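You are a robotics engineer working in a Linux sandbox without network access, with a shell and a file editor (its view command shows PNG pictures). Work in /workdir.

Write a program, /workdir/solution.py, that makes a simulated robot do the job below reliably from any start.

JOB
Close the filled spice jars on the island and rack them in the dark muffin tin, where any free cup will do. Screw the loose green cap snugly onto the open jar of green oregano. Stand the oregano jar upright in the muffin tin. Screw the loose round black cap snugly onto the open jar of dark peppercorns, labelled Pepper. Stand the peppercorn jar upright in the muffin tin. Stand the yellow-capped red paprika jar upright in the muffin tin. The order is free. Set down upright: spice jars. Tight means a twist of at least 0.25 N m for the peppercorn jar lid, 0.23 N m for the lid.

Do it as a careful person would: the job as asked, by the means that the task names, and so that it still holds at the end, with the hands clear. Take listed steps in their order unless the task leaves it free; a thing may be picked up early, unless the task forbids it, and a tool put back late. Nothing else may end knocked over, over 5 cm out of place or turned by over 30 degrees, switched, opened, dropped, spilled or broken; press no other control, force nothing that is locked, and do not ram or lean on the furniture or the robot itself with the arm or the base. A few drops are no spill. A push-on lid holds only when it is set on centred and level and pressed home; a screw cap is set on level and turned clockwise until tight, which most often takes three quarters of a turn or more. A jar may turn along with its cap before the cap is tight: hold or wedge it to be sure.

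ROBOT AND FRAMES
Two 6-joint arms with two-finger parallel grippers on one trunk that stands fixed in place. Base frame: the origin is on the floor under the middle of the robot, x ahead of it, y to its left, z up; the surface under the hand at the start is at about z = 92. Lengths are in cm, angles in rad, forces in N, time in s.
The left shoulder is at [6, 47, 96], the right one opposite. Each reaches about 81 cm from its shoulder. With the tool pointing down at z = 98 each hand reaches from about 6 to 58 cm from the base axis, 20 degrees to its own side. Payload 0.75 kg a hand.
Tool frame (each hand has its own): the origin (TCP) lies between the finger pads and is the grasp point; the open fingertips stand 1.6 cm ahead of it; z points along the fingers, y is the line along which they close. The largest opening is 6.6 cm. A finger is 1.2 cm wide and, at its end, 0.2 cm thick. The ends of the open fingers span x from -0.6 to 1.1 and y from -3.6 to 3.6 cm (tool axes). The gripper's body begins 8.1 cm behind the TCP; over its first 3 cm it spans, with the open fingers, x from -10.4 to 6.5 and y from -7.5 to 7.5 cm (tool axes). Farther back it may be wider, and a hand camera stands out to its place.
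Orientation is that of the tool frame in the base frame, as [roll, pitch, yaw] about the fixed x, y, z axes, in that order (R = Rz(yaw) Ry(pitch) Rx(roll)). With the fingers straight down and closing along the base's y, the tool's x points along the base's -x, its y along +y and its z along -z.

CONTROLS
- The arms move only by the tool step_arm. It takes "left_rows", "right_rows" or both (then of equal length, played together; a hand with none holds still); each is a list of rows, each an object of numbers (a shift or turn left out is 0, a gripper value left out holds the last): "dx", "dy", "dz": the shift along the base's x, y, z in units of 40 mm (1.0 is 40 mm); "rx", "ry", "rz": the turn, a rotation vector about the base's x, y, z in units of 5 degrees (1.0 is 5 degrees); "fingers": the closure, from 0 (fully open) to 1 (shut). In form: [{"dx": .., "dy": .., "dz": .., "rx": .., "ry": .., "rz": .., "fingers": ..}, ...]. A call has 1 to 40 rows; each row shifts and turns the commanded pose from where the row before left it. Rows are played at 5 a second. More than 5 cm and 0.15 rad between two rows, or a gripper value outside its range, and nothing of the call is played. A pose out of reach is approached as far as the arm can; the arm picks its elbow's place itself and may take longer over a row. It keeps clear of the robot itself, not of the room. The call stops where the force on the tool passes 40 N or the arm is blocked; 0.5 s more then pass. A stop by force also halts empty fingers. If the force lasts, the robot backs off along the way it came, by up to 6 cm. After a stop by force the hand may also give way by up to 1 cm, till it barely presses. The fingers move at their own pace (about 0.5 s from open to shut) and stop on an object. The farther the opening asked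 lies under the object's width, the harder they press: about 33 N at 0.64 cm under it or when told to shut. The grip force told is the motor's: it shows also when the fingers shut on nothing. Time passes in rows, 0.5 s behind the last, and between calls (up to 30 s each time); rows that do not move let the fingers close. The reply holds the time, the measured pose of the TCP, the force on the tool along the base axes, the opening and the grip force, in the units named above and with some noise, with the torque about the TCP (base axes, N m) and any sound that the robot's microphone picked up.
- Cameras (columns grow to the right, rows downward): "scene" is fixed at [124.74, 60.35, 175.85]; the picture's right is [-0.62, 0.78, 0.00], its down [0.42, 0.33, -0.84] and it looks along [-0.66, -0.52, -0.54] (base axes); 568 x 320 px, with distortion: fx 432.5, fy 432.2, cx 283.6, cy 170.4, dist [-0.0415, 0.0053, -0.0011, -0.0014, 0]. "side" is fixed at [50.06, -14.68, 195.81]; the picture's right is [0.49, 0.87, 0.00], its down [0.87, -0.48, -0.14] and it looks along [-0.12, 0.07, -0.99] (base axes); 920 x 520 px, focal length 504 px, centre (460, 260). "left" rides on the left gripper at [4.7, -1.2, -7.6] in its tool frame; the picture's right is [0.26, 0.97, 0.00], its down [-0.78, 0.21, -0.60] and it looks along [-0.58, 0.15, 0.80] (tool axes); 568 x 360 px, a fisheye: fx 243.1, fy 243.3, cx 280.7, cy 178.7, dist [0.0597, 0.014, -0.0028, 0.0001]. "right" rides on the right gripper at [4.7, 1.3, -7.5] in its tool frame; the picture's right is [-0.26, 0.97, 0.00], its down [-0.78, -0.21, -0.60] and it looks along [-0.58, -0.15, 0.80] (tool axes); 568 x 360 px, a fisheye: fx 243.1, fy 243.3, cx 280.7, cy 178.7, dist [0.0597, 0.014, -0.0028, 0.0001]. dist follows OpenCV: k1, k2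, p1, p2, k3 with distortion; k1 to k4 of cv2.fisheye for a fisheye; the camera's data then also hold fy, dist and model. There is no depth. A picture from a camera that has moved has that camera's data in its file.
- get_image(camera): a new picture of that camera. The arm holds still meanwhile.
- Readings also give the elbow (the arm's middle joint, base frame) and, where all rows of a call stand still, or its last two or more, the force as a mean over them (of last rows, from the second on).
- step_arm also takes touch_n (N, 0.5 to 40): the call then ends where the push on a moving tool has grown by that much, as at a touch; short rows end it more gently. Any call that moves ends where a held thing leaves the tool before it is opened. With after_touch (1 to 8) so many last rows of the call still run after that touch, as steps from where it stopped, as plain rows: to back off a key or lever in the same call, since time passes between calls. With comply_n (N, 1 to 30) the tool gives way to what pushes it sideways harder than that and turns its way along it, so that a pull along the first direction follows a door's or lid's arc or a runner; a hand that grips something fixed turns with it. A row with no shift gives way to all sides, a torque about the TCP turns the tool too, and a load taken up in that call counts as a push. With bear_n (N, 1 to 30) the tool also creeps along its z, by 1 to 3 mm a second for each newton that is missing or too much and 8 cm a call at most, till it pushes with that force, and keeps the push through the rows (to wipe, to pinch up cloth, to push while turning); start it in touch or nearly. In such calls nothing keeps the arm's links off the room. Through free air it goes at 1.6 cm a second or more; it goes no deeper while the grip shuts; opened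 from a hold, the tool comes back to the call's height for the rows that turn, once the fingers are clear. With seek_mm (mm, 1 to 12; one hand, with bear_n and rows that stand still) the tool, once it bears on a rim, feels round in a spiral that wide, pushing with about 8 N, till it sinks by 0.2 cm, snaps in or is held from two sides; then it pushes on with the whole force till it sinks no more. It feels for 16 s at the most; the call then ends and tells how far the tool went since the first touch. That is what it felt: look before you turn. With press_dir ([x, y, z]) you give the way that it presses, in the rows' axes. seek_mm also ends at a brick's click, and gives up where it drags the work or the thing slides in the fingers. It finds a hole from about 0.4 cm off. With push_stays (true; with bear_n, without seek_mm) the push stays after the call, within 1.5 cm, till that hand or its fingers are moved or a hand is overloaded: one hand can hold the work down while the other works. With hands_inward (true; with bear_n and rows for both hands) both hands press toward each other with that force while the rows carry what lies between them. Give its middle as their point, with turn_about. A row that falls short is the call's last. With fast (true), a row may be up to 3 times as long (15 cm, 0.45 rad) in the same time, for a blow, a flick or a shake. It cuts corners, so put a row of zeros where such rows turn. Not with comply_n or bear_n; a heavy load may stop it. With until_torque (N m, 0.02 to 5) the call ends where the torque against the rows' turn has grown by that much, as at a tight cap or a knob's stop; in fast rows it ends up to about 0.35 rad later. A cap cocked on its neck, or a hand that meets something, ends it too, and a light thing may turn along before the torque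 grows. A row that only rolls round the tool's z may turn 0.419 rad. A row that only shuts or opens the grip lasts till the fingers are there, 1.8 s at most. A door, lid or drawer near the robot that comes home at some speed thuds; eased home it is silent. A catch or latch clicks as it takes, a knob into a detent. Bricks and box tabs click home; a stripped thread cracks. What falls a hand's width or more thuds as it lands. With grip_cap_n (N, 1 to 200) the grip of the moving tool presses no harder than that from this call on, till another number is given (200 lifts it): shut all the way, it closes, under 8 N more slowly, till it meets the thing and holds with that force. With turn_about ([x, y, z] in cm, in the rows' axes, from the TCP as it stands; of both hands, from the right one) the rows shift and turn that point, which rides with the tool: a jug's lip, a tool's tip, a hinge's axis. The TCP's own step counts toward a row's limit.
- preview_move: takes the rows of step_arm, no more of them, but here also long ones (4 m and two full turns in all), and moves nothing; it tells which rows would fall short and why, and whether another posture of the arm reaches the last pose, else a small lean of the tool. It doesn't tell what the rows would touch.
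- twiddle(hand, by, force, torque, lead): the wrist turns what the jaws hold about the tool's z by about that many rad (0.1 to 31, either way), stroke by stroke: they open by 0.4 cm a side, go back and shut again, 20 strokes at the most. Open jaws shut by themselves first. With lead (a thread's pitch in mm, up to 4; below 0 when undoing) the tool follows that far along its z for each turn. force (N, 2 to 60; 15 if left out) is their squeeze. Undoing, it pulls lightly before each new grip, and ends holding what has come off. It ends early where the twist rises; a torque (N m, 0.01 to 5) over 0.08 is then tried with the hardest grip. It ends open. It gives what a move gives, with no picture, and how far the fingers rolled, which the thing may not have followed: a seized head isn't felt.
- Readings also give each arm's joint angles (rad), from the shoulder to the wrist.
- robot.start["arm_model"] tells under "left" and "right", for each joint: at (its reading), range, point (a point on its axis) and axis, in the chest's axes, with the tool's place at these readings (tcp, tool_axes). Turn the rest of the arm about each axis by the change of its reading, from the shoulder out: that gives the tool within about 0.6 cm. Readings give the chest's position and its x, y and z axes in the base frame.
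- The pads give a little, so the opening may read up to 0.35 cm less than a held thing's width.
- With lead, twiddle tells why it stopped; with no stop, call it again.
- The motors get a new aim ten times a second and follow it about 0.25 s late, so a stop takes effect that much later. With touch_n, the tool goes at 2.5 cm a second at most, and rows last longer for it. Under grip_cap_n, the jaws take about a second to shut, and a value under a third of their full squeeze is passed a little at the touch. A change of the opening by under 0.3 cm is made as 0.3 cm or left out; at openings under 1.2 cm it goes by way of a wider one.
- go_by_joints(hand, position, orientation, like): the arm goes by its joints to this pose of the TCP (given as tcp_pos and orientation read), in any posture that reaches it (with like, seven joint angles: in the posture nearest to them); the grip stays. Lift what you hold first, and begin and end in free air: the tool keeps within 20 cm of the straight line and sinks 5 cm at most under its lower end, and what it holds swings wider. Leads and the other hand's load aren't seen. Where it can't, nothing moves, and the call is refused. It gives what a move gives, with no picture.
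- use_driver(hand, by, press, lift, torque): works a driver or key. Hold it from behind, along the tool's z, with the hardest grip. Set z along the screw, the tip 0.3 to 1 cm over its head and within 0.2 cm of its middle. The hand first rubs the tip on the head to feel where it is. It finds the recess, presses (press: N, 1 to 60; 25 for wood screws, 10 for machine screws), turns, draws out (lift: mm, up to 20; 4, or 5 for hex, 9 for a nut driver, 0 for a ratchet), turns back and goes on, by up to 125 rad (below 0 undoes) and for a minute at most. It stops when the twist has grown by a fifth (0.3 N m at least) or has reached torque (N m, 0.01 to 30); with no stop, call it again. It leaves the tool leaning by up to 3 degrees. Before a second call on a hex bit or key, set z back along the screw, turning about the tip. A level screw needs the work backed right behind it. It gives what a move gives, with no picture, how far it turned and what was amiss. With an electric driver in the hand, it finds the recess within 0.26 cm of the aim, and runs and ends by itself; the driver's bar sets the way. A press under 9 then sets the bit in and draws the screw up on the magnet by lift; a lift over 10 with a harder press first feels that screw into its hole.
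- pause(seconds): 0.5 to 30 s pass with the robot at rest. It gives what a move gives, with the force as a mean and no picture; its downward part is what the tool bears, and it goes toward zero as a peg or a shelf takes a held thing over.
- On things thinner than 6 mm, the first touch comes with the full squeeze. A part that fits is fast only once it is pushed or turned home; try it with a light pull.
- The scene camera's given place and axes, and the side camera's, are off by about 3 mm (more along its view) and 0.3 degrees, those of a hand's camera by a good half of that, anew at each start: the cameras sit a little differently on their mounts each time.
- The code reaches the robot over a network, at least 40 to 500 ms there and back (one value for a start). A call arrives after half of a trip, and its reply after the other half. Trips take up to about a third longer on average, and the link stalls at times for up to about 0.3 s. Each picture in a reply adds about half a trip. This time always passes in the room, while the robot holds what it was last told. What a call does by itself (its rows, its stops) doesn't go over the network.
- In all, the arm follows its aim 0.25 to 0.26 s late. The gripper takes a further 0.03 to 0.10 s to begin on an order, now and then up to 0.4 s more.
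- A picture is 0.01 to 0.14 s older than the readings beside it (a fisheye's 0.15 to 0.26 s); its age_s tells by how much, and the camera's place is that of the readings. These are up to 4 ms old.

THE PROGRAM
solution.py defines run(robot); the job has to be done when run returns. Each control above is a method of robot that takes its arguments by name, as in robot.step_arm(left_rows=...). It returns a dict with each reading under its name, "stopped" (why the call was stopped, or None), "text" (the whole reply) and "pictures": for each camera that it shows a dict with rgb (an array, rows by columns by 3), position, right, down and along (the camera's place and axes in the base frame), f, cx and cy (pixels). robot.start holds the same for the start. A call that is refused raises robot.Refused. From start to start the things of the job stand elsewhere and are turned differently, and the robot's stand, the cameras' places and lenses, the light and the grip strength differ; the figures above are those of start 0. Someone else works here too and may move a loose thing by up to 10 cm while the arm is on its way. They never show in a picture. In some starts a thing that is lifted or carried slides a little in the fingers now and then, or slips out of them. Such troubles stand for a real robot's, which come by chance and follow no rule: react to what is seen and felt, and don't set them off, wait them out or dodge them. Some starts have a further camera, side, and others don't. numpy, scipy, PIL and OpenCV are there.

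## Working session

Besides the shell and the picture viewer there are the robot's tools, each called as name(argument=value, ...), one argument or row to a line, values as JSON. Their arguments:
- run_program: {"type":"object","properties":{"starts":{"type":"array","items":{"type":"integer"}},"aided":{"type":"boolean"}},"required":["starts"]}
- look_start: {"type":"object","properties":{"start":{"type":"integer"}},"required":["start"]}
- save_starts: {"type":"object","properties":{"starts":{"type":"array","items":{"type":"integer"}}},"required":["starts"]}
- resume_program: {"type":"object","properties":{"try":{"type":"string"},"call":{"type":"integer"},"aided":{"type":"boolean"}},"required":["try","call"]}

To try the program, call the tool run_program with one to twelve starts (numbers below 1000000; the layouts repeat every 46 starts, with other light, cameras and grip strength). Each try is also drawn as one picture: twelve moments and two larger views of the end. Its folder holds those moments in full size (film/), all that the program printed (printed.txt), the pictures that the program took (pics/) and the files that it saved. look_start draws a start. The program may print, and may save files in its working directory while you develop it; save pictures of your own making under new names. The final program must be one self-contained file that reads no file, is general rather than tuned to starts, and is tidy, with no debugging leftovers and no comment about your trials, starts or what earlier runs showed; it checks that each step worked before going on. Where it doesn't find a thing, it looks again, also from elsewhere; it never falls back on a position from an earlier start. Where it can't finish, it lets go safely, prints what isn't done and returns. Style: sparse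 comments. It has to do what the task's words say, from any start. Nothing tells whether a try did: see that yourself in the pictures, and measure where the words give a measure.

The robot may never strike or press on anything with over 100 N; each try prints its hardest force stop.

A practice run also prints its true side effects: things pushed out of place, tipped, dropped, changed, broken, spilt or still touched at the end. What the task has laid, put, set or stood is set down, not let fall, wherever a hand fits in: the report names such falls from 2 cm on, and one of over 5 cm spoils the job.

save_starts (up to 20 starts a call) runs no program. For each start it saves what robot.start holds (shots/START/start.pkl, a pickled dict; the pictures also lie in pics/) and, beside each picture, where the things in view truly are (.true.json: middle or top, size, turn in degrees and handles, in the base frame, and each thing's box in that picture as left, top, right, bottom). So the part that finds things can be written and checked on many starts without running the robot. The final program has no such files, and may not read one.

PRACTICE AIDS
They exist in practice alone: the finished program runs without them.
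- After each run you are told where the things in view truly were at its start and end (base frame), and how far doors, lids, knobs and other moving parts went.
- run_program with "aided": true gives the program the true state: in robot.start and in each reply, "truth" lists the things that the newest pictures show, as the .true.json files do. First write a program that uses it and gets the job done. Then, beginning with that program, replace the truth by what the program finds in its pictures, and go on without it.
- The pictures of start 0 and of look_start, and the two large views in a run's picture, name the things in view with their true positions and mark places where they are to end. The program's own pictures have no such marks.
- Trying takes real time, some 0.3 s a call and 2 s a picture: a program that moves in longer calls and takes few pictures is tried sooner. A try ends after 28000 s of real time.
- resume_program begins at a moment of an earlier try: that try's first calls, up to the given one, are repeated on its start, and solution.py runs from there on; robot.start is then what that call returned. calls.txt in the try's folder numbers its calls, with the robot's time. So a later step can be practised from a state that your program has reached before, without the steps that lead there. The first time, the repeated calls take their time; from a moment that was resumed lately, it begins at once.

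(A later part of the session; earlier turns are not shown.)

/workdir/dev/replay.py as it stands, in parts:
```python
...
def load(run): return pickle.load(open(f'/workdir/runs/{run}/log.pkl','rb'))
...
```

run_program(
  starts=[0,3,5,12,21,22],
  aided=true,
)

```text
start 0: the program ran to its end; ended at 392 s after 186 calls; force stops 0; side effects: spice tipped; picture: runs/028_start0/film.png
truly, at the start (base frame, cm): spice jar middle [40.9, 16.2, 97.0], turned 44.0 degrees; muffin tin middle [63.3, 3.1, 93.6], turned -97.0 degrees; peppercorn jar middle [38.6, -15.5, 98.1], turned 143.0 degrees; spice jar middle [37.6, -23.7, 97.0], turned 14.0 degrees; lid middle [37.6, -23.7, 101.4], turned 14.0 degrees; lid middle [35.0, 5.0, 92.9], turned -90.0 degrees; peppercorn jar lid middle [35.0, -9.0, 93.1], turned -90.0 degrees; left island drawer middle [46.4, 21.0, 77.6], slid to 0.0 (shut 0.0, open 37.0)
truly, at the end (base frame, cm): spice jar middle [40.9, 16.2, 97.0], turned 44.0 degrees; muffin tin middle [63.3, 3.1, 93.6], turned -97.0 degrees; peppercorn jar middle [38.6, -15.5, 98.1], turned 143.0 degrees; spice jar middle [43.9, -19.6, 94.1], turned -88.0 degrees; grill dial middle [60.7, -51.3, 97.3], turned to 0.0 degrees (shut 0.0, open 230.0)
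truly, parts that move: left island drawer slides from 0 (shut) to 370 (open) mm: 0 at the start, 0 to 0 on the way, 0 at the end; grill dial turns from 0 (shut) to 230 (open) degrees: 0 at the start, 0 to 0 on the way, 0 at the end; middle island drawer slides from 0 (shut) to 370 (open) mm: 0 at the start, 0 to 0 on the way, 0 at the end
| T spijar(40.9,16.2,97.0 y44 t0) pepjar(38.6,-15.5,98.1 y143 t0) spijar(37.6,-23.7,97.0 y14 t0)
TIP pap 0 !#68 Setback: tipped.
UP(44,-19 y0 t0)#94 papR22>48,-24 !#94 Setback: no free way for the right arm.
UP(44,-19 y0 t0)#110 papR22>46,-24 !#110 Setback: no free way for the right arm.
UP(44,-19 y0 t0)#132 papR22>48,-24 !#132 Setback: no free way for the right arm.
UP(44,-19 y14 t10)#148 papR22>48,-24 !#148 Setback: no free way for the right arm.
UP(44,-19 y0 t0)#170 papR22>48,-24 !#170 Setback: no free way for the right arm.
Not done: x.
calls 187 pictures 62 cpu 73

start 3: the program ran to its end; ended at 108 s after 50 calls; force stops 0; side effects: none; picture: runs/028_start3/film.png
truly, at the start (base frame, cm): spice jar middle [35.4, 4.3, 97.0], turned -125.0 degrees; muffin tin middle [65.3, 10.7, 93.6], turned 73.0 degrees; peppercorn jar middle [43.2, 4.2, 98.1], turned -97.0 degrees; spice jar middle [34.4, -20.4, 97.0], turned -65.0 degrees; lid middle [34.4, -20.4, 101.4], turned -65.0 degrees; lid middle [35.0, 11.1, 92.9], turned -90.0 degrees; peppercorn jar lid middle [35.0, -2.9, 93.1], turned -90.0 degrees; middle island drawer middle [46.4, -23.0, 77.6], slid to 0.0 (shut 0.0, open 37.0)
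truly, at the end (base frame, cm): spice jar middle [35.4, 4.3, 97.0], turned -125.0 degrees; muffin tin middle [65.3, 10.7, 93.6], turned 73.0 degrees; peppercorn jar middle [43.2, 4.2, 98.1], turned -97.0 degrees; spice jar middle [34.4, -20.4, 97.0], turned -65.0 degrees; lid middle [34.4, -20.4, 101.4], turned -65.0 degrees; grill dial middle [60.7, -41.3, 97.3], turned to 0.0 degrees (shut 0.0, open 230.0)
truly, parts that move: middle island drawer slides from 0 (shut) to 370 (open) mm: 0 at the start, 0 to 0 on the way, 0 at the end; grill dial turns from 0 (shut) to 230 (open) degrees: 0 at the start, 0 to 0 on the way, 0 at the end; left island drawer slides from 0 (shut) to 370 (open) mm: 0 at the start, 0 to 0 on the way, 0 at the end
| T spijar(35.4,4.3,97.0 y-125 t0) pepjar(43.2,4.2,98.1 y-97 t0) spijar(34.4,-20.4,97.0 y-65 t0)
Not done: x.
calls 51 pictures 16 cpu 10

start 5: the program ran to its end; ended at 224 s after 134 calls; force stops 0; side effects: none; picture: runs/028_start5/film.png
truly, at the start (base frame, cm): spice jar middle [39.8, 26.2, 97.0], turned -41.0 degrees; muffin tin middle [64.1, 10.9, 93.6], turned 100.0 degrees; peppercorn jar middle [40.0, -2.5, 98.1], turned 134.0 degrees; spice jar middle [30.9, -4.1, 97.0], turned -95.0 degrees; lid middle [35.0, 18.7, 92.9], turned -90.0 degrees; peppercorn jar lid middle [35.0, 4.7, 93.1], turned -90.0 degrees; lid middle [30.9, -4.1, 101.4], turned -95.0 degrees; grill dial middle [60.7, -51.3, 97.3], turned to 0.0 degrees (shut 0.0, open 230.0); left island drawer middle [46.4, 21.0, 77.6], slid to 0.0 (shut 0.0, open 37.0); middle island drawer middle [46.4, -33.0, 77.6], slid to 0.0 (shut 0.0, open 37.0)
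truly, at the end (base frame, cm): spice jar middle [39.8, 26.2, 97.0], turned -41.0 degrees; muffin tin middle [64.1, 10.9, 93.6], turned 100.0 degrees; peppercorn jar middle [40.0, -2.5, 98.1], turned 134.0 degrees; spice jar middle [32.4, -10.7, 97.0], turned 89.0 degrees; grill dial middle [60.7, -51.3, 97.3], turned to 0.0 degrees (shut 0.0, open 230.0)
truly, parts that move: grill dial turns from 0 (shut) to 230 (open) degrees: 0 at the start, 0 to 0 on the way, 0 at the end; left island drawer slides from 0 (shut) to 370 (open) mm: 0 at the start, 0 to 0 on the way, 0 at the end; middle island drawer slides from 0 (shut) to 370 (open) mm: 0 at the start, 0 to 0 on the way, 0 at the end
| T spijar(39.8,26.2,97.0 y-41 t0) pepjar(40.0,-2.5,98.1 y134 t0) spijar(30.9,-4.1,97.0 y-95 t0)
TIP pap 270 !#69 Setback: tipped.
!#72 Setback: no free way for the right arm.
UP(29,-10 y255 t0)#92 papR32>32,-10    #127 step_arm right hand out of reach, approached as far as the arm can: row 1 (row 1: th
| T spijar(39.8,26.2,97.0 y-41 t0) pepjar(40.0,-2.5,98.1 y134 t0) spijar(32.4,-10.7,97.0 y89 t0)
Not done: x.
calls 135 pictures 39 cpu 25

start 12: the program ran to its end; ended at 260 s after 124 calls; force stops 0; side effects: peppercorn jar tipped; spice tipped; spice jar was let fall 3 cm into its place; picture: runs/028_start12/film.png
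truly, at the start (base frame, cm): spice jar middle [36.0, 17.3, 97.0], turned -178.0 degrees; muffin tin middle [62.0, 5.3, 93.6], turned -90.0 degrees; peppercorn jar middle [44.9, 3.9, 98.1], turned 93.0 degrees; spice jar middle [48.6, -25.0, 97.0], turned -64.0 degrees; peppercorn jar lid middle [35.0, -2.7, 93.1], turned -90.0 degrees; lid middle [35.0, 11.3, 92.9], turned -90.0 degrees; lid middle [48.6, -25.0, 101.4], turned -64.0 degrees; left island drawer middle [46.4, 31.0, 77.6], slid to 0.0 (shut 0.0, open 37.0); middle island drawer middle [46.4, -23.0, 77.6], slid to 0.0 (shut 0.0, open 37.0)
truly, at the end (base frame, cm): spice jar middle [36.6, 24.1, 94.2], turned 170.0 degrees; muffin tin middle [62.9, 5.2, 93.6], turned -88.0 degrees; peppercorn jar middle [43.6, -4.7, 94.3], turned 153.0 degrees; spice jar middle [48.6, -25.0, 97.0], turned -64.0 degrees; lid middle [48.6, -25.0, 101.4], turned -64.0 degrees; peppercorn jar lid middle [35.0, -2.7, 93.1], turned -90.0 degrees; middle island drawer middle [46.4, -23.0, 77.6], slid to 0.0 (shut 0.0, open 37.0); grill dial middle [60.7, -41.3, 97.3], turned to 0.0 degrees (shut 0.0, open 230.0); lid middle [35.0, 11.3, 92.9], turned -90.0 degrees; chicken thigh middle [74.8, -24.1, 106.5]
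truly, parts that move: left island drawer slides from 0 (shut) to 370 (open) mm: 0 at the start, 0 to 0 on the way, 0 at the end; middle island drawer slides from 0 (shut) to 370 (open) mm: 0 at the start, 0 to 0 on the way, 0 at the end; grill dial turns from 0 (shut) to 230 (open) degrees: 0 at the start, 0 to 0 on the way, 0 at the end
| T spijar(36.0,17.3,97.0 y-178 t0) pepjar(44.9,3.9,98.1 y93 t0) spijar(48.6,-25.0,97.0 y-64 t0)
TIP ore 68 !#67 Setback: tipped.
| T spijar(36.6,24.1,94.2 y170 t90) pepjar(44.9,3.9,98.1 y93 t0) spijar(48.6,-25.0,97.0 y-64 t0)
TIP pep 248    #109 step_arm right hand out of reach, approached as far as the arm can: row 6 (row 6: th
   #110 step_arm right hand out of reach, approached as far as the arm can: row 3 (row 3: th
!#115 Setback: tipped.
!#118 Setback: no free way for the right arm.
!#121 Setback: no free way for the right arm.
!#124 Setback: no free way for the right arm.
!#124 Setback: no free way for the right arm.
!#124 Setback: no free way for the right arm.
!#124 Setback: no free way for the right arm.
!#124 Setback: no free way for the right arm.
!#124 Setback: no free way for the right arm.
!#124 Setback: no free way for the right arm.
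!#124 Setback: no free way for the right arm.
!#124 Setback: no free way for the right arm.
!#124 Setback: no free way for the right arm.
!#124 Setback: no free way for the right arm.
!#124 While letting go: no free way for the right arm.
!#124 While letting go: no free way for the right arm.
!#124 While letting go: no free way for the right arm.
Not done: x.
calls 125 pictures 32 cpu 23

start 21: the program ran to its end; ended at 522 s after 277 calls; force stops 0; side effects: peppercorn jar tipped; spice tipped; spilled 4 ml or g; something was spilt; spice jar was let fall 3 cm into its place; peppercorn jar was let fall 4 cm into its place; picture: runs/028_start21/film.png
truly, at the start (base frame, cm): spice jar middle [41.1, 60.0, 97.0], turned -17.0 degrees; muffin tin middle [64.5, 42.0, 93.6], turned 176.0 degrees; peppercorn jar middle [39.4, 31.3, 98.1], turned -69.0 degrees; spice jar middle [34.7, 20.9, 97.0], turned -50.0 degrees; lid middle [34.7, 20.9, 101.4], turned -50.0 degrees; peppercorn jar lid middle [35.0, 40.3, 93.1], turned -90.0 degrees; lid middle [35.0, 54.3, 92.9], turned -90.0 degrees; right island drawer middle [46.4, -47.0, 77.6], slid to 0.0 (shut 0.0, open 37.0)
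truly, at the end (base frame, cm): spice jar middle [48.3, 62.5, 94.2], turned -70.0 degrees; muffin tin middle [64.5, 42.0, 93.6], turned 176.0 degrees; peppercorn jar middle [45.6, 25.2, 94.3], turned -135.0 degrees; spice jar middle [34.7, 20.9, 97.0], turned -50.0 degrees; lid middle [35.0, 54.3, 92.9], turned -90.0 degrees; peppercorn jar lid middle [35.0, 40.3, 93.1], turned -90.0 degrees; lid middle [34.7, 20.9, 101.4], turned -50.0 degrees
truly, parts that move: right island drawer slides from 0 (shut) to 370 (open) mm: 0 at the start, 0 to 0 on the way, 0 at the end; left island drawer slides from 0 (shut) to 370 (open) mm: 0 at the start, 0 to 0 on the way, 0 at the end; grill dial turns from 0 (shut) to 230 (open) degrees: 0 at the start, 0 to 0 on the way, 0 at the end; middle island drawer slides from 0 (shut) to 370 (open) mm: 0 at the start, 0 to 0 on the way, 0 at the end
| T spijar(41.1,60.0,97.0 y-17 t0) pepjar(39.4,31.3,98.1 y-69 t0) spijar(34.7,20.9,97.0 y-50 t0) peplid(35.0,40.3,93.1 y-90 t0)
TIP ore 22 !#67 Setback: tipped.
| T spijar(48.3,62.5,94.2 y-70 t90) pepjar(39.4,31.3,98.1 y-69 t0) spijar(34.7,20.9,97.0 y-50 t0) peplid(35.0,40.3,93.1 y-90 t0)
TIP pep 315 !#112 Setback: tipped.
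UP(35,38 y285 t0)#132 pepL22>36,38 !#138 Setback: the peppercorn jar is not where it was.
UP(36,38 y270 t0)#164 pepL14>40,38 !#170 Setback: the peppercorn jar is not where it was.
UP(35,38 y285 t0)#190 pepL22>36,38 !#196 Setback: the peppercorn jar is not where it was.
UP(36,38 y270 t0)#222 pepL14>40,38 !#225 Setback: the peppercorn jar is not where it was.
UP(35,38 y285 t0)#245 pepL22>36,38 !#251 Setback: the peppercorn jar is not where it was.
Not done: x.
calls 278 pictures 83 cpu 95

start 22: the program ran to its end; ended at 181 s after 96 calls; force stops 0; side effects: spice tipped; picture: runs/028_start22/film.png
truly, at the start (base frame, cm): spice jar middle [41.6, 18.9, 97.0], turned 73.0 degrees; muffin tin middle [67.4, 15.3, 93.6], turned -87.0 degrees; peppercorn jar middle [47.4, -1.8, 98.1], turned 172.0 degrees; spice jar middle [43.6, -15.1, 97.0], turned -83.0 degrees; lid middle [40.5, 11.0, 92.9], turned -90.0 degrees; peppercorn jar lid middle [40.5, -3.0, 93.1], turned -90.0 degrees; grill dial middle [60.7, -51.3, 97.3], turned to 0.0 degrees (shut 0.0, open 230.0); lid middle [43.6, -15.1, 101.4], turned -83.0 degrees; left island drawer middle [46.4, 21.0, 77.6], slid to 0.0 (shut 0.0, open 37.0); middle island drawer middle [46.4, -33.0, 77.6], slid to 0.0 (shut 0.0, open 37.0)
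truly, at the end (base frame, cm): spice jar middle [47.0, 13.8, 94.2], turned 46.0 degrees; muffin tin middle [67.4, 15.3, 93.6], turned -87.0 degrees; peppercorn jar middle [47.4, -1.8, 98.1], turned 172.0 degrees; spice jar middle [43.6, -15.1, 97.0], turned -83.0 degrees; grill dial middle [60.7, -51.3, 97.3], turned to 0.0 degrees (shut 0.0, open 230.0)
truly, parts that move: grill dial turns from 0 (shut) to 230 (open) degrees: 0 at the start, 0 to 0 on the way, 0 at the end; left island drawer slides from 0 (shut) to 370 (open) mm: 0 at the start, 0 to 0 on the way, 0 at the end; middle island drawer slides from 0 (shut) to 370 (open) mm: 0 at the start, 0 to 0 on the way, 0 at the end
| T spijar(41.6,18.9,97.0 y73 t0) pepjar(47.4,-1.8,98.1 y172 t0) spijar(43.6,-15.1,97.0 y-83 t0)
TIP ore 315 !#70 Setback: tipped.
| T spijar(47.0,13.8,94.2 y46 t90) pepjar(47.4,-1.8,98.1 y172 t0) spijar(43.6,-15.1,97.0 y-83 t0)
Not done: x.
calls 97 pictures 28 cpu 16
```

```bash
cd /workdir/dev && python - <<'EOF'
import pickle,numpy as np
np.set_printoptions(precision=2,suppress=True,linewidth=170)
for run,rng in (('028_start12',range(104,125)),('028_start5',list(range(66,76))+list(range(104,134)))):
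    L=pickle.load(open(f'/workdir/runs/{run}/log.pkl','rb'))
    for i in rng:
        n,k,r=L[i]
        if n=='step_arm' and 'right_rows' in k: print(i,len(k['right_rows']),np.array(r['right_tcp_pos']),np.array(r['right_joint angles']),r['right_opening'],[(t['centre'],t['tilt']) for t in r.get('truth') or [] if t['name']=='spice jar' and run[-1]=='5' and t['centre'][1]<0])
EOF
grep -E ' (place|spot) ' ../runs/028_start{12,22,21}/details.txt | cut -c9-100 | head -50; sed -n '/#92/,$p' ../runs/028_start5/details.txt; grep -E '^#(9[3-9]|1[0-3][0-9]) ' ../runs/028_start5/details.txt
```

```text
104 1 [44.39  3.66 98.35] [ 0.93  0.55  0.    1.19 -0.02  0.68  0.01] 6.6 []
105 1 [44.26  3.83 98.3 ] [ 0.93  0.55  0.    1.19 -0.01  0.67 -0.  ] 6.6 []
106 1 [44.26  3.72 98.05] [ 0.93  0.55  0.    1.2  -0.02  0.67  0.01] 6.6 []
107 2 [44.3   3.67 98.06] [ 0.93  0.55  0.    1.2  -0.02  0.67  0.01] 4.46 []
109 9 [44.59  1.17 98.11] [ 0.86  0.41  0.    1.63  1.38  0.11 -1.34] 4.46 []
110 8 [45.67 -0.64 98.06] [ 0.86  0.39  0.    1.67  1.29  0.01 -1.23] 4.46 []
111 10 [45.48 -1.77 98.53] [ 0.81  0.39  0.    1.83  2.8   0.43 -2.71] 4.46 []
112 2 [45.49 -1.81 98.47] [ 0.81  0.39  0.    1.83  2.79  0.43 -2.71] 4.46 []
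113 2 [45.52 -1.83 98.49] [ 0.81  0.39  0.    1.83  2.8   0.43 -2.71] 6.6 []
114 6 [ 41.77  -7.04 101.37] [ 0.78  0.17  0.    2.07  2.75  0.46 -2.67] 6.6 []
116 2 [ 41.73  -7.13 101.37] [ 0.78  0.16  0.    2.08  2.75  0.47 -2.67] 6.6 []
117 2 [ 41.72  -7.13 101.36] [ 0.78  0.16  0.    2.08  2.75  0.47 -2.67] 6.6 []
118 6 [ 37.84 -12.49 104.2 ] [ 0.73 -0.08  0.    2.29  2.64  0.46 -2.58] 6.6 []
119 2 [ 37.88 -12.57 104.15] [ 0.73 -0.08  0.    2.29  2.65  0.46 -2.58] 6.6 []
120 2 [ 37.86 -12.57 104.13] [ 0.73 -0.08  0.    2.29  2.65  0.46 -2.58] 6.6 []
121 6 [ 33.91 -18.15 106.87] [ 0.67 -0.36  0.    2.46  2.4   0.41 -2.35] 6.6 []
122 2 [ 33.93 -18.19 106.98] [ 0.67 -0.36  0.    2.46  2.41  0.42 -2.37] 6.6 []
123 2 [ 33.92 -18.2  106.97] [ 0.67 -0.36  0.    2.46  2.41  0.42 -2.37] 6.6 []
124 6 [ 29.88 -23.57 109.8 ] [ 0.55 -0.67  0.    2.58  1.93  0.41 -1.88] 6.6 []
66 2 [31.95 -7.52 98.73] [ 0.86  0.06  0.    2.31  2.57  0.6  -2.46] 4.09 [([31.3, -8.0, 97.1], 32)]
67 2 [32.07 -7.57 98.77] [ 0.86  0.06  0.    2.31  2.6   0.6  -2.48] 6.6 [([29.4, -10.0, 94.2], 90)]
68 6 [ 29.49 -13.78 101.37] [ 0.77 -0.2   0.    2.5   2.38  0.57 -2.3 ] 6.6 [([29.4, -10.0, 94.2], 90)]
70 2 [ 29.46 -13.86 101.38] [ 0.77 -0.21  0.    2.5   2.38  0.57 -2.3 ] 6.6 [([29.4, -10.0, 94.2], 90)]
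71 2 [ 29.46 -13.87 101.37] [ 0.77 -0.21  0.    2.5   2.38  0.57 -2.3 ] 6.6 [([29.4, -10.0, 94.2], 90)]
72 6 [ 26.88 -19.67 104.6 ] [ 0.63 -0.51  0.    2.62  2.    0.58 -1.95] 6.6 [([29.4, -10.0, 94.2], 90)]
73 2 [ 26.88 -19.78 104.56] [ 0.62 -0.51  0.    2.63  1.99  0.58 -1.94] 6.6 [([29.4, -10.0, 94.2], 90)]
74 2 [ 26.88 -19.79 104.56] [ 0.62 -0.51  0.    2.63  1.99  0.58 -1.94] 6.6 [([29.4, -10.0, 94.2], 90)]
75 6 [ 22.83 -25.24 107.98] [ 0.32 -0.82  0.    2.69  1.54  0.88 -1.51] 6.6 [([29.4, -10.0, 94.2], 90)]
104 1 [ 29.27 -10.71  94.19] [0.86 0.06 0.   2.01 0.51 0.67 2.21] 6.6 [([29.4, -10.0, 94.2], 90)]
105 1 [ 29.11 -10.99  94.05] [0.86 0.06 0.   2.01 0.5  0.68 2.21] 6.6 [([29.4, -10.0, 94.2], 90)]
106 1 [ 29.45 -10.94  94.01] [0.86 0.06 0.   2.01 0.49 0.66 2.22] 6.6 [([29.4, -10.0, 94.2], 90)]
107 1 [ 29.23 -10.88  93.95] [0.86 0.07 0.   2.01 0.5  0.68 2.21] 6.6 [([29.4, -10.0, 94.2], 90)]
108 2 [ 29.24 -10.86  93.95] [0.86 0.07 0.   2.01 0.5  0.68 2.21] 4.06 [([29.4, -10.0, 94.1], 90)]
110 4 [ 29.2  -10.99  96.13] [0.86 0.04 0.   1.96 0.46 0.76 2.26] 4.06 [([29.3, -10.0, 96.3], 90)]
112 8 [ 29.77 -10.79  96.93] [0.88 0.   0.   1.98 0.38 0.68 1.94] 4.06 [([29.6, -9.8, 97.2], 88)]
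114 8 [ 30.01 -10.69  97.23] [ 0.92 -0.03  0.    2.03  0.29  0.57  1.61] 3.93 [([29.2, -9.8, 97.7], 81)]
116 8 [ 30.6  -10.81  97.72] [ 0.93 -0.06  0.    2.08  0.2   0.46  1.28] 3.93 [([29.5, -10.1, 98.0], 68)]
118 8 [ 31.16 -10.81  98.46] [ 0.95 -0.08  0.    2.12  0.11  0.34  0.95] 3.93 [([29.9, -10.4, 98.4], 51)]
120 8 [ 31.76 -10.56  99.01] [ 0.95 -0.09  0.    2.15  0.03  0.24  0.59] 3.93 [([30.6, -10.4, 98.8], 32)]
122 8 [ 32.27 -10.59  99.17] [ 0.95 -0.1   0.    2.21 -0.02  0.09  0.21] 3.93 [([31.4, -10.8, 98.7], 12)]
124 4 [ 32.48 -10.46  98.82] [ 0.94 -0.08  0.    2.23 -0.06  0.02  0.06] 3.93 [([32.1, -11.1, 98.4], 3)]
126 2 [ 32.74 -10.47  97.88] [ 0.94 -0.06  0.    2.23 -0.04  0.02  0.01] 3.93 [([32.4, -11.1, 97.4], 3)]
127 3 [ 32.75 -10.42  97.91] [ 0.94 -0.06  0.    2.23 -0.03  0.01  0.01] 3.93 [([32.4, -11.1, 97.5], 3)]
128 7 [33.   -9.97 97.54] [ 0.94 -0.04  0.    2.22  0.01 -0.02 -0.04] 3.93 [([32.6, -10.6, 97.0], 2)]
129 3 [32.95 -9.99 97.53] [ 0.94 -0.04  0.    2.24  0.04 -0.04 -0.07] 3.93 [([32.5, -10.6, 97.0], 1)]
131 2 [32.69 -9.93 97.48] [ 0.95 -0.04  0.    2.24  0.01 -0.04 -0.04] 3.93 [([32.4, -10.7, 97.0], 0)]
132 2 [ 32.75 -10.01  97.45] [ 0.94 -0.04  0.    2.24 -0.02 -0.04  0.  ] 6.6 [([32.4, -10.7, 97.0], 0)]
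133 8 [ 28.72 -15.99 102.47] [ 0.94 -0.38  0.    2.38  0.02  0.16 -0.04] 6.6 [([32.4, -10.7, 97.0], 0)]
028_start12/details.txt:#50 spot pap 0.55 [ 48.35 -23.95]
028_start12/details.txt:#50 place pap 0.55 [ 48.35 -23.95] None
028_start12/details.txt:#50 spot ore 0.29 [34.87 17.93]
028_start12/details.txt:#50 place ore 0.29 [34.87 17.93] None
028_start12/details.txt:#50 spot gre 0.65 [34.19 11.95]
028_start12/details.txt:#50 spot pep 0.15 [44.17  4.76]
028_start12/details.txt:#50 place pep 0.15 [44.17  4.76] None
028_start12/details.txt:#50 spot bla 0.57 [35.62 -3.5 ]
028_start12/details.txt:#93 spot pap 0.56 [ 48.52 -23.54]
028_start12/details.txt:#93 place pap 0.56 [ 48.52 -23.54] None
028_start12/details.txt:#93 spot ore 0.05 None
028_start12/details.txt:#93 place ore 0.05 None None
028_start12/details.txt:#93 spot gre 0.60 [34.04 12.18]
028_start12/details.txt:#93 spot pep 0.31 [45.67  3.  ]
028_start12/details.txt:#93 place pep 0.31 [45.67  3.  ] None
028_start12/details.txt:#93 spot bla 0.69 [35.62 -3.5 ]
028_start22/details.txt:#50 spot pap 0.66 [ 44.35 -14.6 ]
028_start22/details.txt:#50 place pap 0.66 [ 44.35 -14.6 ] None
028_start22/details.txt:#50 spot ore 0.37 [41.77 19.7 ]
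028_start22/details.txt:#50 place ore 0.37 [41.77 19.7 ] None
028_start22/details.txt:#50 spot gre 0.66 [40.69 11.75]
028_start22/details.txt:#50 spot pep 0.36 [47.8  -0.79]
028_start22/details.txt:#50 place pep 0.36 [47.8  -0.79] None
028_start22/details.txt:#50 spot bla 0.66 [40.95 -2.52]
028_start22/details.txt:#96 spot pap 0.52 [ 44.1  -14.35]
028_start22/details.txt:#96 place pap 0.52 [ 44.1  -14.35] None
028_start22/details.txt:#96 spot ore 0.05 None
028_start22/details.txt:#96 place ore 0.05 None None
028_start22/details.txt:#96 spot gre 0.65 [40.69 11.83]
028_start22/details.txt:#96 spot pep 0.35 [47.74 -0.99]
028_start22/details.txt:#96 place pep 0.35 [47.74 -0.99] None
028_start22/details.txt:#96 spot bla 0.67 [40.85 -2.22]
028_start21/details.txt:#50 spot pap 0.51 [35.32 20.68]
028_start21/details.txt:#50 place pap 0.51 [35.32 20.68] None
028_start21/details.txt:#50 spot ore 0.29 [42.05 59.93]
028_start21/details.txt:#50 place ore 0.29 [42.05 59.93] None
028_start21/details.txt:#50 spot gre 0.62 [35.95 54.28]
028_start21/details.txt:#50 spot pep 0.30 [40.07 31.05]
028_start21/details.txt:#50 place pep 0.30 [40.07 31.05] None
028_start21/details.txt:#50 spot bla 0.67 [35.85 40.08]
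028_start21/details.txt:#93 spot pap 0.62 [35.15 20.8 ]
028_start21/details.txt:#93 place pap 0.62 [35.15 20.8 ] None
028_start21/details.txt:#93 spot ore 0.05 None
028_start21/details.txt:#93 place ore 0.05 None None
028_start21/details.txt:#93 spot gre 0.60 [35.95 54.28]
028_start21/details.txt:#93 spot pep 0.25 [40.27 31.03]
028_start21/details.txt:#93 place pep 0.25 [40.27 31.03] None
028_start21/details.txt:#93 spot bla 0.63 [35.63 39.98]
028_start21/details.txt:#132 spot pap 0.61 [35.57 20.4 ]
028_start21/details.txt:#132 place pap 0.61 [35.57 20.4 ] None
#92 spot pap 0.10 [ 28.5 -18.2]
#92 place pap 0.23 [ 29.85 -10.15] 255
#92 spot ore 0.43 [39.3  26.95]
#92 place ore 0.43 [39.3  26.95] None
#92 spot gre 0.61 [34.92 19.  ]
#92 spot pep 0.38 [40.05 -1.82]
#92 place pep 0.38 [40.05 -1.82] None
#92 spot bla 0.67 [35.    5.21]
#95 loc pap d22 shift 0.49 err [-0.03 -0.12] yaw 265.0
#98 loc pap d17 shift 0.04 err [ 0.   -0.14] yaw 262.5
#101 loc pap d13 shift 0.05 err [-0.01 -0.09] yaw 262.5
#108 grasp pap 4.06
#111 load pap moved 0.00 fit 0.64 foot [30.  -4.8 96.3] t89 err [0.1 0.3 0. ] t90 o4.06
#113 load pap moved 0.00 fit 0.49 foot [28.9 -4.6 97.1] t88 err [0.1 0.3 0.1] t88 o4.06
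#115 load pap moved 0.00 fit 0.28 foot [27.5 -5.  96.6] t79 err [ 0.4  0.4 -0.2] t81 o3.93
#117 load pap moved 0.00 fit 0.28 foot [27.1 -6.1 95.9] t66 err [ 0.5  0.4 -0.1] t68 o3.93
#119 load pap moved 0.00 fit 0.28 foot [27.5 -7.4 95.2] t50 err [0.5 0.5 0. ] t51 o3.93
#121 load pap moved 0.00 fit 0.28 foot [28.8 -8.4 94.6] t30 err [0.4 0.7 0.1] t32 o3.93
#123 load pap moved 0.21 fit 0.56 foot [30.6 -9.7 94. ] t10 err [0.  0.6 0.1] t12 o3.93
#125 load pap moved 0.00 fit 0.56 foot [ 31.6 -10.1  93.5] t1 err [-0.4  0.9  0.1] t3 o3.93
#130 load pap moved 0.00 fit 0.56 foot [32.3 -9.7 92.3] t1 err [-0.3  0.9  0.3] t1 o3.93
#95 loc pap d22 shift 0.49 err [-0.03 -0.12] yaw 265.0
#98 loc pap d17 shift 0.04 err [ 0.   -0.14] yaw 262.5
#101 loc pap d13 shift 0.05 err [-0.01 -0.09] yaw 262.5
#108 grasp pap 4.06
#111 load pap moved 0.00 fit 0.64 foot [30.  -4.8 96.3] t89 err [0.1 0.3 0. ] t90 o4.06
#113 load pap moved 0.00 fit 0.49 foot [28.9 -4.6 97.1] t88 err [0.1 0.3 0.1] t88 o4.06
#115 load pap moved 0.00 fit 0.28 foot [27.5 -5.  96.6] t79 err [ 0.4  0.4 -0.2] t81 o3.93
#117 load pap moved 0.00 fit 0.28 foot [27.1 -6.1 95.9] t66 err [ 0.5  0.4 -0.1] t68 o3.93
#119 load pap moved 0.00 fit 0.28 foot [27.5 -7.4 95.2] t50 err [0.5 0.5 0. ] t51 o3.93
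#121 load pap moved 0.00 fit 0.28 foot [28.8 -8.4 94.6] t30 err [0.4 0.7 0.1] t32 o3.93
#123 load pap moved 0.21 fit 0.56 foot [30.6 -9.7 94. ] t10 err [0.  0.6 0.1] t12 o3.93
#125 load pap moved 0.00 fit 0.56 foot [ 31.6 -10.1  93.5] t1 err [-0.4  0.9  0.1] t3 o3.93
#130 load pap moved 0.00 fit 0.56 foot [32.3 -9.7 92.3] t1 err [-0.3  0.9  0.3] t1 o3.93
```

```bash
cd /workdir; wc -l dev/src/*; cat dev/build.sh; cat dev/src/1_base.py dev/src/2_arm.py
```

```text
   73 dev/src/1_base.py
  214 dev/src/2_arm.py
  156 dev/src/3_view.py
  143 dev/src/4_tin.py
  244 dev/src/5_things.py
  173 dev/src/6_world.py
  328 dev/src/7_plan.py
  301 dev/src/8_eyes.py
  380 dev/src/9_job.py
 2012 total
#!/bin/bash
# build.sh [extra files]: dev build (with logger); build.sh final
cd /workdir
if [ "$1" = final ]; then cat dev/src/[1-9]_*.py > solution.py; else cat dev/src/[1-9]_*.py "$@" dev/logger.py > solution.py; fi
cat dev/src/[1-9]_*.py > dev/sol.py
python -c "import ast;ast.parse(open('solution.py').read())"
"""Caps the two open spice jars and racks all three jars in the muffin tin. Lengths in cm, angles in rad."""
import copy
import itertools
from dataclasses import dataclass, replace

import cv2
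import numpy as np
from scipy import ndimage
from scipy.optimize import least_squares
from scipy.spatial import distance
from scipy.spatial.transform import Rotation

DEG = np.pi / 180
UP = np.array([0, 0, 1.])
DOWN = 90 * DEG
TABLE = 92.0


class Trouble(Exception):
    """A step did not work out."""


def rot(v):
    return Rotation.from_rotvec(v).as_matrix()


def rotvec(R):
    return Rotation.from_matrix(R).as_rotvec()


def rz(a):
    c, s = np.cos(a), np.sin(a)
    return np.array([[c, -s, 0], [s, c, 0], [0, 0, 1]])


def ry(a):
    c, s = np.cos(a), np.sin(a)
    return np.array([[c, 0, s], [0, 1, 0], [-s, 0, c]])


def wrap(a):
    return (a + np.pi) % (2 * np.pi) - np.pi


def norm(v):
    return np.linalg.norm(v, axis=-1)


def unit(v):
    return v / (norm(v)[..., None] + 1e-12)


def at(xy, z):
    return np.array([xy[0], xy[1], z], float)


def circle(n):
    a = np.arange(n) * 2 * np.pi / n
    return np.stack([np.cos(a), np.sin(a), 0 * a], 1)


def aim(heading, pitch, roll=0.0):
    """Tool axes for fingers that point along the heading, pitched below the horizon."""
    return rz(heading) @ ry(np.pi / 2 + pitch) @ rz(roll)


def sample(image, uv):
    uv = np.asarray(uv, np.float32)
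    flat = uv.reshape(-1, uv.shape[-2], 2)
    out = cv2.remap(image, flat, None, cv2.INTER_LINEAR, borderMode=cv2.BORDER_REPLICATE)
    return out.reshape(uv.shape[:-1] + image.shape[2:])


# ---------------------------------------------------------------- arms

# Joints: waist, shoulder, elbow, forearm roll, wrist pitch, tool roll.
JOINT_LOW = np.array([-3.0, -1.75, 0.55, -3.0, -1.75, -2.95])
JOINT_HIGH = np.array([3.0, 1.17, 2.95, 3.0, 2.15, 2.95])
PLAY = np.array([.002, .016, .006, .002, .004, .002])  # lag of a joint behind its aim, from friction
STIFFNESS = np.array([150, 130, 330, np.inf, 70, np.inf])  # N m per rad
SHORT = "out of reach"


def split(row):
    """A row in as many equal parts as its length calls for."""
    shift, turn = (norm(np.array([row.get(kind + axis, 0) for axis in "xyz"])) for kind in "dr")
    n = int(max(shift / 1.2, turn / 1.68)) + 1
    return [{name: value / n for name, value in row.items()}] * n


def halved(path):
    """The same way in twice as many steps."""
    return path[:1] + [q for a, b in zip(path, path[1:]) for q in ((a + b) / 2, b)]


class Link:
    """The robot's calls, with the newest readings."""

    def __init__(self, robot):
        self.robot = robot
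        self.last = robot.start

    def call(self, name, **args):
        try:
            reply = getattr(self.robot, name)(**args)
        except self.robot.Refused as why:
            raise Trouble(f"{name} was refused: {why}")
        if "left_tcp_pos" in reply:
            self.last = reply
        return reply


class Arm:
    def __init__(self, link, name):
        self.link, self.name = link, name
        model = link.last["arm_model"][name]
        points = np.array(model["point"])
        upper = points[3] - points[1]
        self.shoulder = points[1] + link.last["chest position"]
        self.lengths = norm(np.array([upper, points[5] - points[3], model["tcp"] - points[5]]))
        self.bend = np.arctan2(upper @ np.cross(model["axis"][1], UP), upper[2]) - model["at"][1]
        g = np.sign(model["axis"][0][2])
        self.signs = np.array([g, 1, 1, g, 1, g])
        self.side = np.sign(self.shoulder[1])
        self.zero = np.zeros(6)  # true minus read joint angles
        self.play = np.zeros(6)
        self.load = None

    def read(self, what):
        return np.array(self.link.last[f"{self.name}_{what}"], float)

    def opening(self):
        return float(self.read("opening"))

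    def force(self):
        return self.read("mean force" if f"{self.name}_mean force" in self.link.last else "ft_force")

    def joints(self):
        return self.read("joint angles")[[0, 1, 3, 4, 5, 6]] * self.signs + self.zero

    def chain(self, q):
        """Elbow, wrist, TCP and tool axes."""
        waist = rz(q[0])
        elbow = self.shoulder + waist @ ry(q[1] + self.bend)[:, 2] * self.lengths[0]
        fore = waist @ ry(q[1] + q[2])
        wrist = elbow + fore[:, 2] * self.lengths[1]
        R = fore @ rz(q[3]) @ ry(q[4]) @ rz(q[5])
        return elbow, wrist, wrist + R[:, 2] * self.lengths[2], R

    def pose(self, q=None):
        return self.chain(self.joints() if q is None else q)[2:]

    def solve(self, p, R):
        """Joint angles for a pose, with the forearm rolled least."""
        a, b, c = self.lengths
        w = p - R[:, 2] * c - self.shoulder
        d = np.clip(norm(w), 1, a + b - .01)
        q0 = np.arctan2(w[1], w[0])
        q1 = np.arccos(w[2] / norm(w)) - np.arccos((a * a + d * d - b * b) / (2 * a * d)) - self.bend
        q2 = np.arccos((d * d - a * a - b * b) / (2 * a * b)) + self.bend
        M = (rz(q0) @ ry(q1 + q2)).T @ R
        q3 = np.arctan(M[1, 2] * M[0, 2] / (M[0, 2] ** 2 + 1e-6))
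        M = rz(-q3) @ M
        return np.array([q0, q1, q2, q3, np.arctan2(M[0, 2], M[2, 2]), np.arctan2(M[1, 0], M[1, 1])])

    @staticmethod
    def allows(q, slack=0.0):
        return bool(np.all(q > JOINT_LOW - slack * np.eye(6)[2]) and np.all(q < JOINT_HIGH))

    def heading(self, p):
        return np.arctan2(p[1] - self.shoulder[1], p[0] - self.shoulder[0])

    def reach(self, p):
        return norm(np.asarray(p)[..., :2] - self.shoulder[:2])

    def polar(self, heading, radius, z):
        return at(self.shoulder[:2] + radius * np.array([np.cos(heading), np.sin(heading)]), z)

    def slack(self, limit=1):
        """How far the motors' aim lies from the joints, judged by the torque they spend."""
        q = self.joints()
        elbow, wrist, _, _ = self.chain(q)
        F, across = self.force() / 100, rz(q[0])[:, 1]
        about_shoulder = np.cross(wrist - self.shoulder, F)
        pitch_axis = (rz(q[0]) @ ry(q[1] + q[2]) @ rz(q[3]))[:, 1]
        torque = np.array([about_shoulder[2], about_shoulder @ across - .35, np.cross(wrist - elbow, F) @ across,
                           0, self.read("moment") @ pitch_axis, 0])
        return np.where(np.isfinite(STIFFNESS), np.clip(-torque / STIFFNESS, -limit * PLAY, limit * PLAY), self.play)

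    def send(self, rows, **options):
        rows = [part for row in rows for part in split(row)]
        for i in range(0, len(rows), 40):
            reply = self.link.call("step_arm", **{f"{self.name}_rows": rows[i:i + 40]}, **options)
            if reply["stopped"] or SHORT in reply["text"]:
                return reply["stopped"] or SHORT
        return None

    def row(self, q0, q1):
        (a, A), (b, B) = self.pose(q0 - self.zero), self.pose(q1 - self.zero)
        values = [*(b - a) / 4, *rotvec(B @ A.T) / (5 * DEG)]
        return dict(zip(("dx", "dy", "dz", "rx", "ry", "rz"), map(float, values)))

    def rows(self, path):
        """Rows for joint waypoints, leading each joint by its play."""
        self.play = self.slack()
        q, rows = path[0], []
        for ahead in path[1:]:
            before = q + self.play
            self.play = np.clip(self.play + np.where(abs(ahead - q) > .0015, np.sign(ahead - q), 0), -PLAY, PLAY)
            q = ahead
            rows.append(self.row(before, q + self.play))
        return rows

    def follow(self, path):
        """Plays joint waypoints. Where a row falls short, as it may with the wrist straight, goes on from there."""
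        for _ in range(5):
            stopped = self.send(self.rows(path))
            if stopped != SHORT:
                break
            q = self.joints()
            ahead = path[min(norm((path - q)[:, [0, 1, 2, 4]]).argmin() + 1, len(path) - 1):]
            path = [*np.linspace(q, ahead[0], 6), *ahead[1:]]
        return stopped

    def line(self, start, end, step=2.0):
        (a, A), (b, B) = start, end
        turn = rotvec(B @ A.T)
        n = int(max(1, np.ceil(norm(b - a) / step), np.ceil(norm(turn) / .125)))
        return [self.solve(a + (b - a) * t, rot(turn * t) @ A) for t in np.linspace(0, 1, n + 1)]

    def arc(self, q0, q1, bulge=(0, 0), step=3.0):
        """Poses on an arc round the shoulder, whose middle is pushed aside by the bulge."""
        ends = np.array([[self.heading(p), self.reach(p), p[2]] for p, _ in (self.pose(q0), self.pose(q1))])

        def waypoint(t):
            return (self.polar(*ends[0] + t * (ends[1] - ends[0])) + at(bulge, 0) * np.sin(np.pi * t),
                    self.pose(q0 + t * (q1 - q0))[1])

        poses = [waypoint(t) for t in np.linspace(0, 1, 5)]
        n = 4 * max(max(norm(b - a) / step, norm(rotvec(B @ A.T)) / .11) for (a, A), (b, B) in zip(poses, poses[1:]))
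        return [waypoint(t) for t in np.linspace(0, 1, int(n) + 2)]

    def through(self, poses, step=3.0):
        return [self.solve(*poses[0])] + [q for pair in zip(poses, poses[1:]) for q in self.line(*pair, 1.2 * step)[1:]]

    def swing_to(self, q):
        self.follow(self.through(self.arc(self.joints(), q)))

    def drawn_in(self, p, R):
        """The pose itself, or if it is beyond an easy reach, the same drawn in towards the shoulder."""
        w = p - R[:, 2] * self.lengths[2] - self.shoulder
        excess = norm(w[:2]) - np.sqrt(max(58.6 ** 2 - w[2] ** 2, 0))
        return p - max(excess, 0) * at(unit(w[:2]), 0), R

    def rest(self):
        heading = self.side * 25 * DEG
        return self.polar(heading, 25, TABLE + 24), aim(heading, DOWN)

    def park(self):
        self.swing_to(self.solve(*self.rest()))

    def move(self, p, R, step=2.0):
        return self.follow(self.line(self.pose(), (p, R), step))

    def settle(self, p, R, within=.13, tries=7):
        for _ in range(tries):
            a, A = self.pose()
            if norm((p - a) * [1, 1, .5]) < within and norm(rotvec(R @ A.T)) < 4 * within * DEG:
                return
            self.move(p, R)

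    def roll(self, angle, step, **options):
        """Turns the tool about its own axis."""
        turn = self.pose(self.joints() - self.zero)[1][:, 2] * step / (5 * DEG)
        return self.send([dict(zip(("rx", "ry", "rz"), map(float, turn)))] * round(angle / step), **options)

    def relax(self):
        """Brings the aim back to where the arm is, so that it neither creeps nor presses."""
        q = self.joints()
        self.send([self.row(q + self.slack(4), q), {}])
        self.play[:] = 0

    def fingers(self, closure):
        self.send([{"fingers": float(closure)}, {}])
        return self.opening()
```

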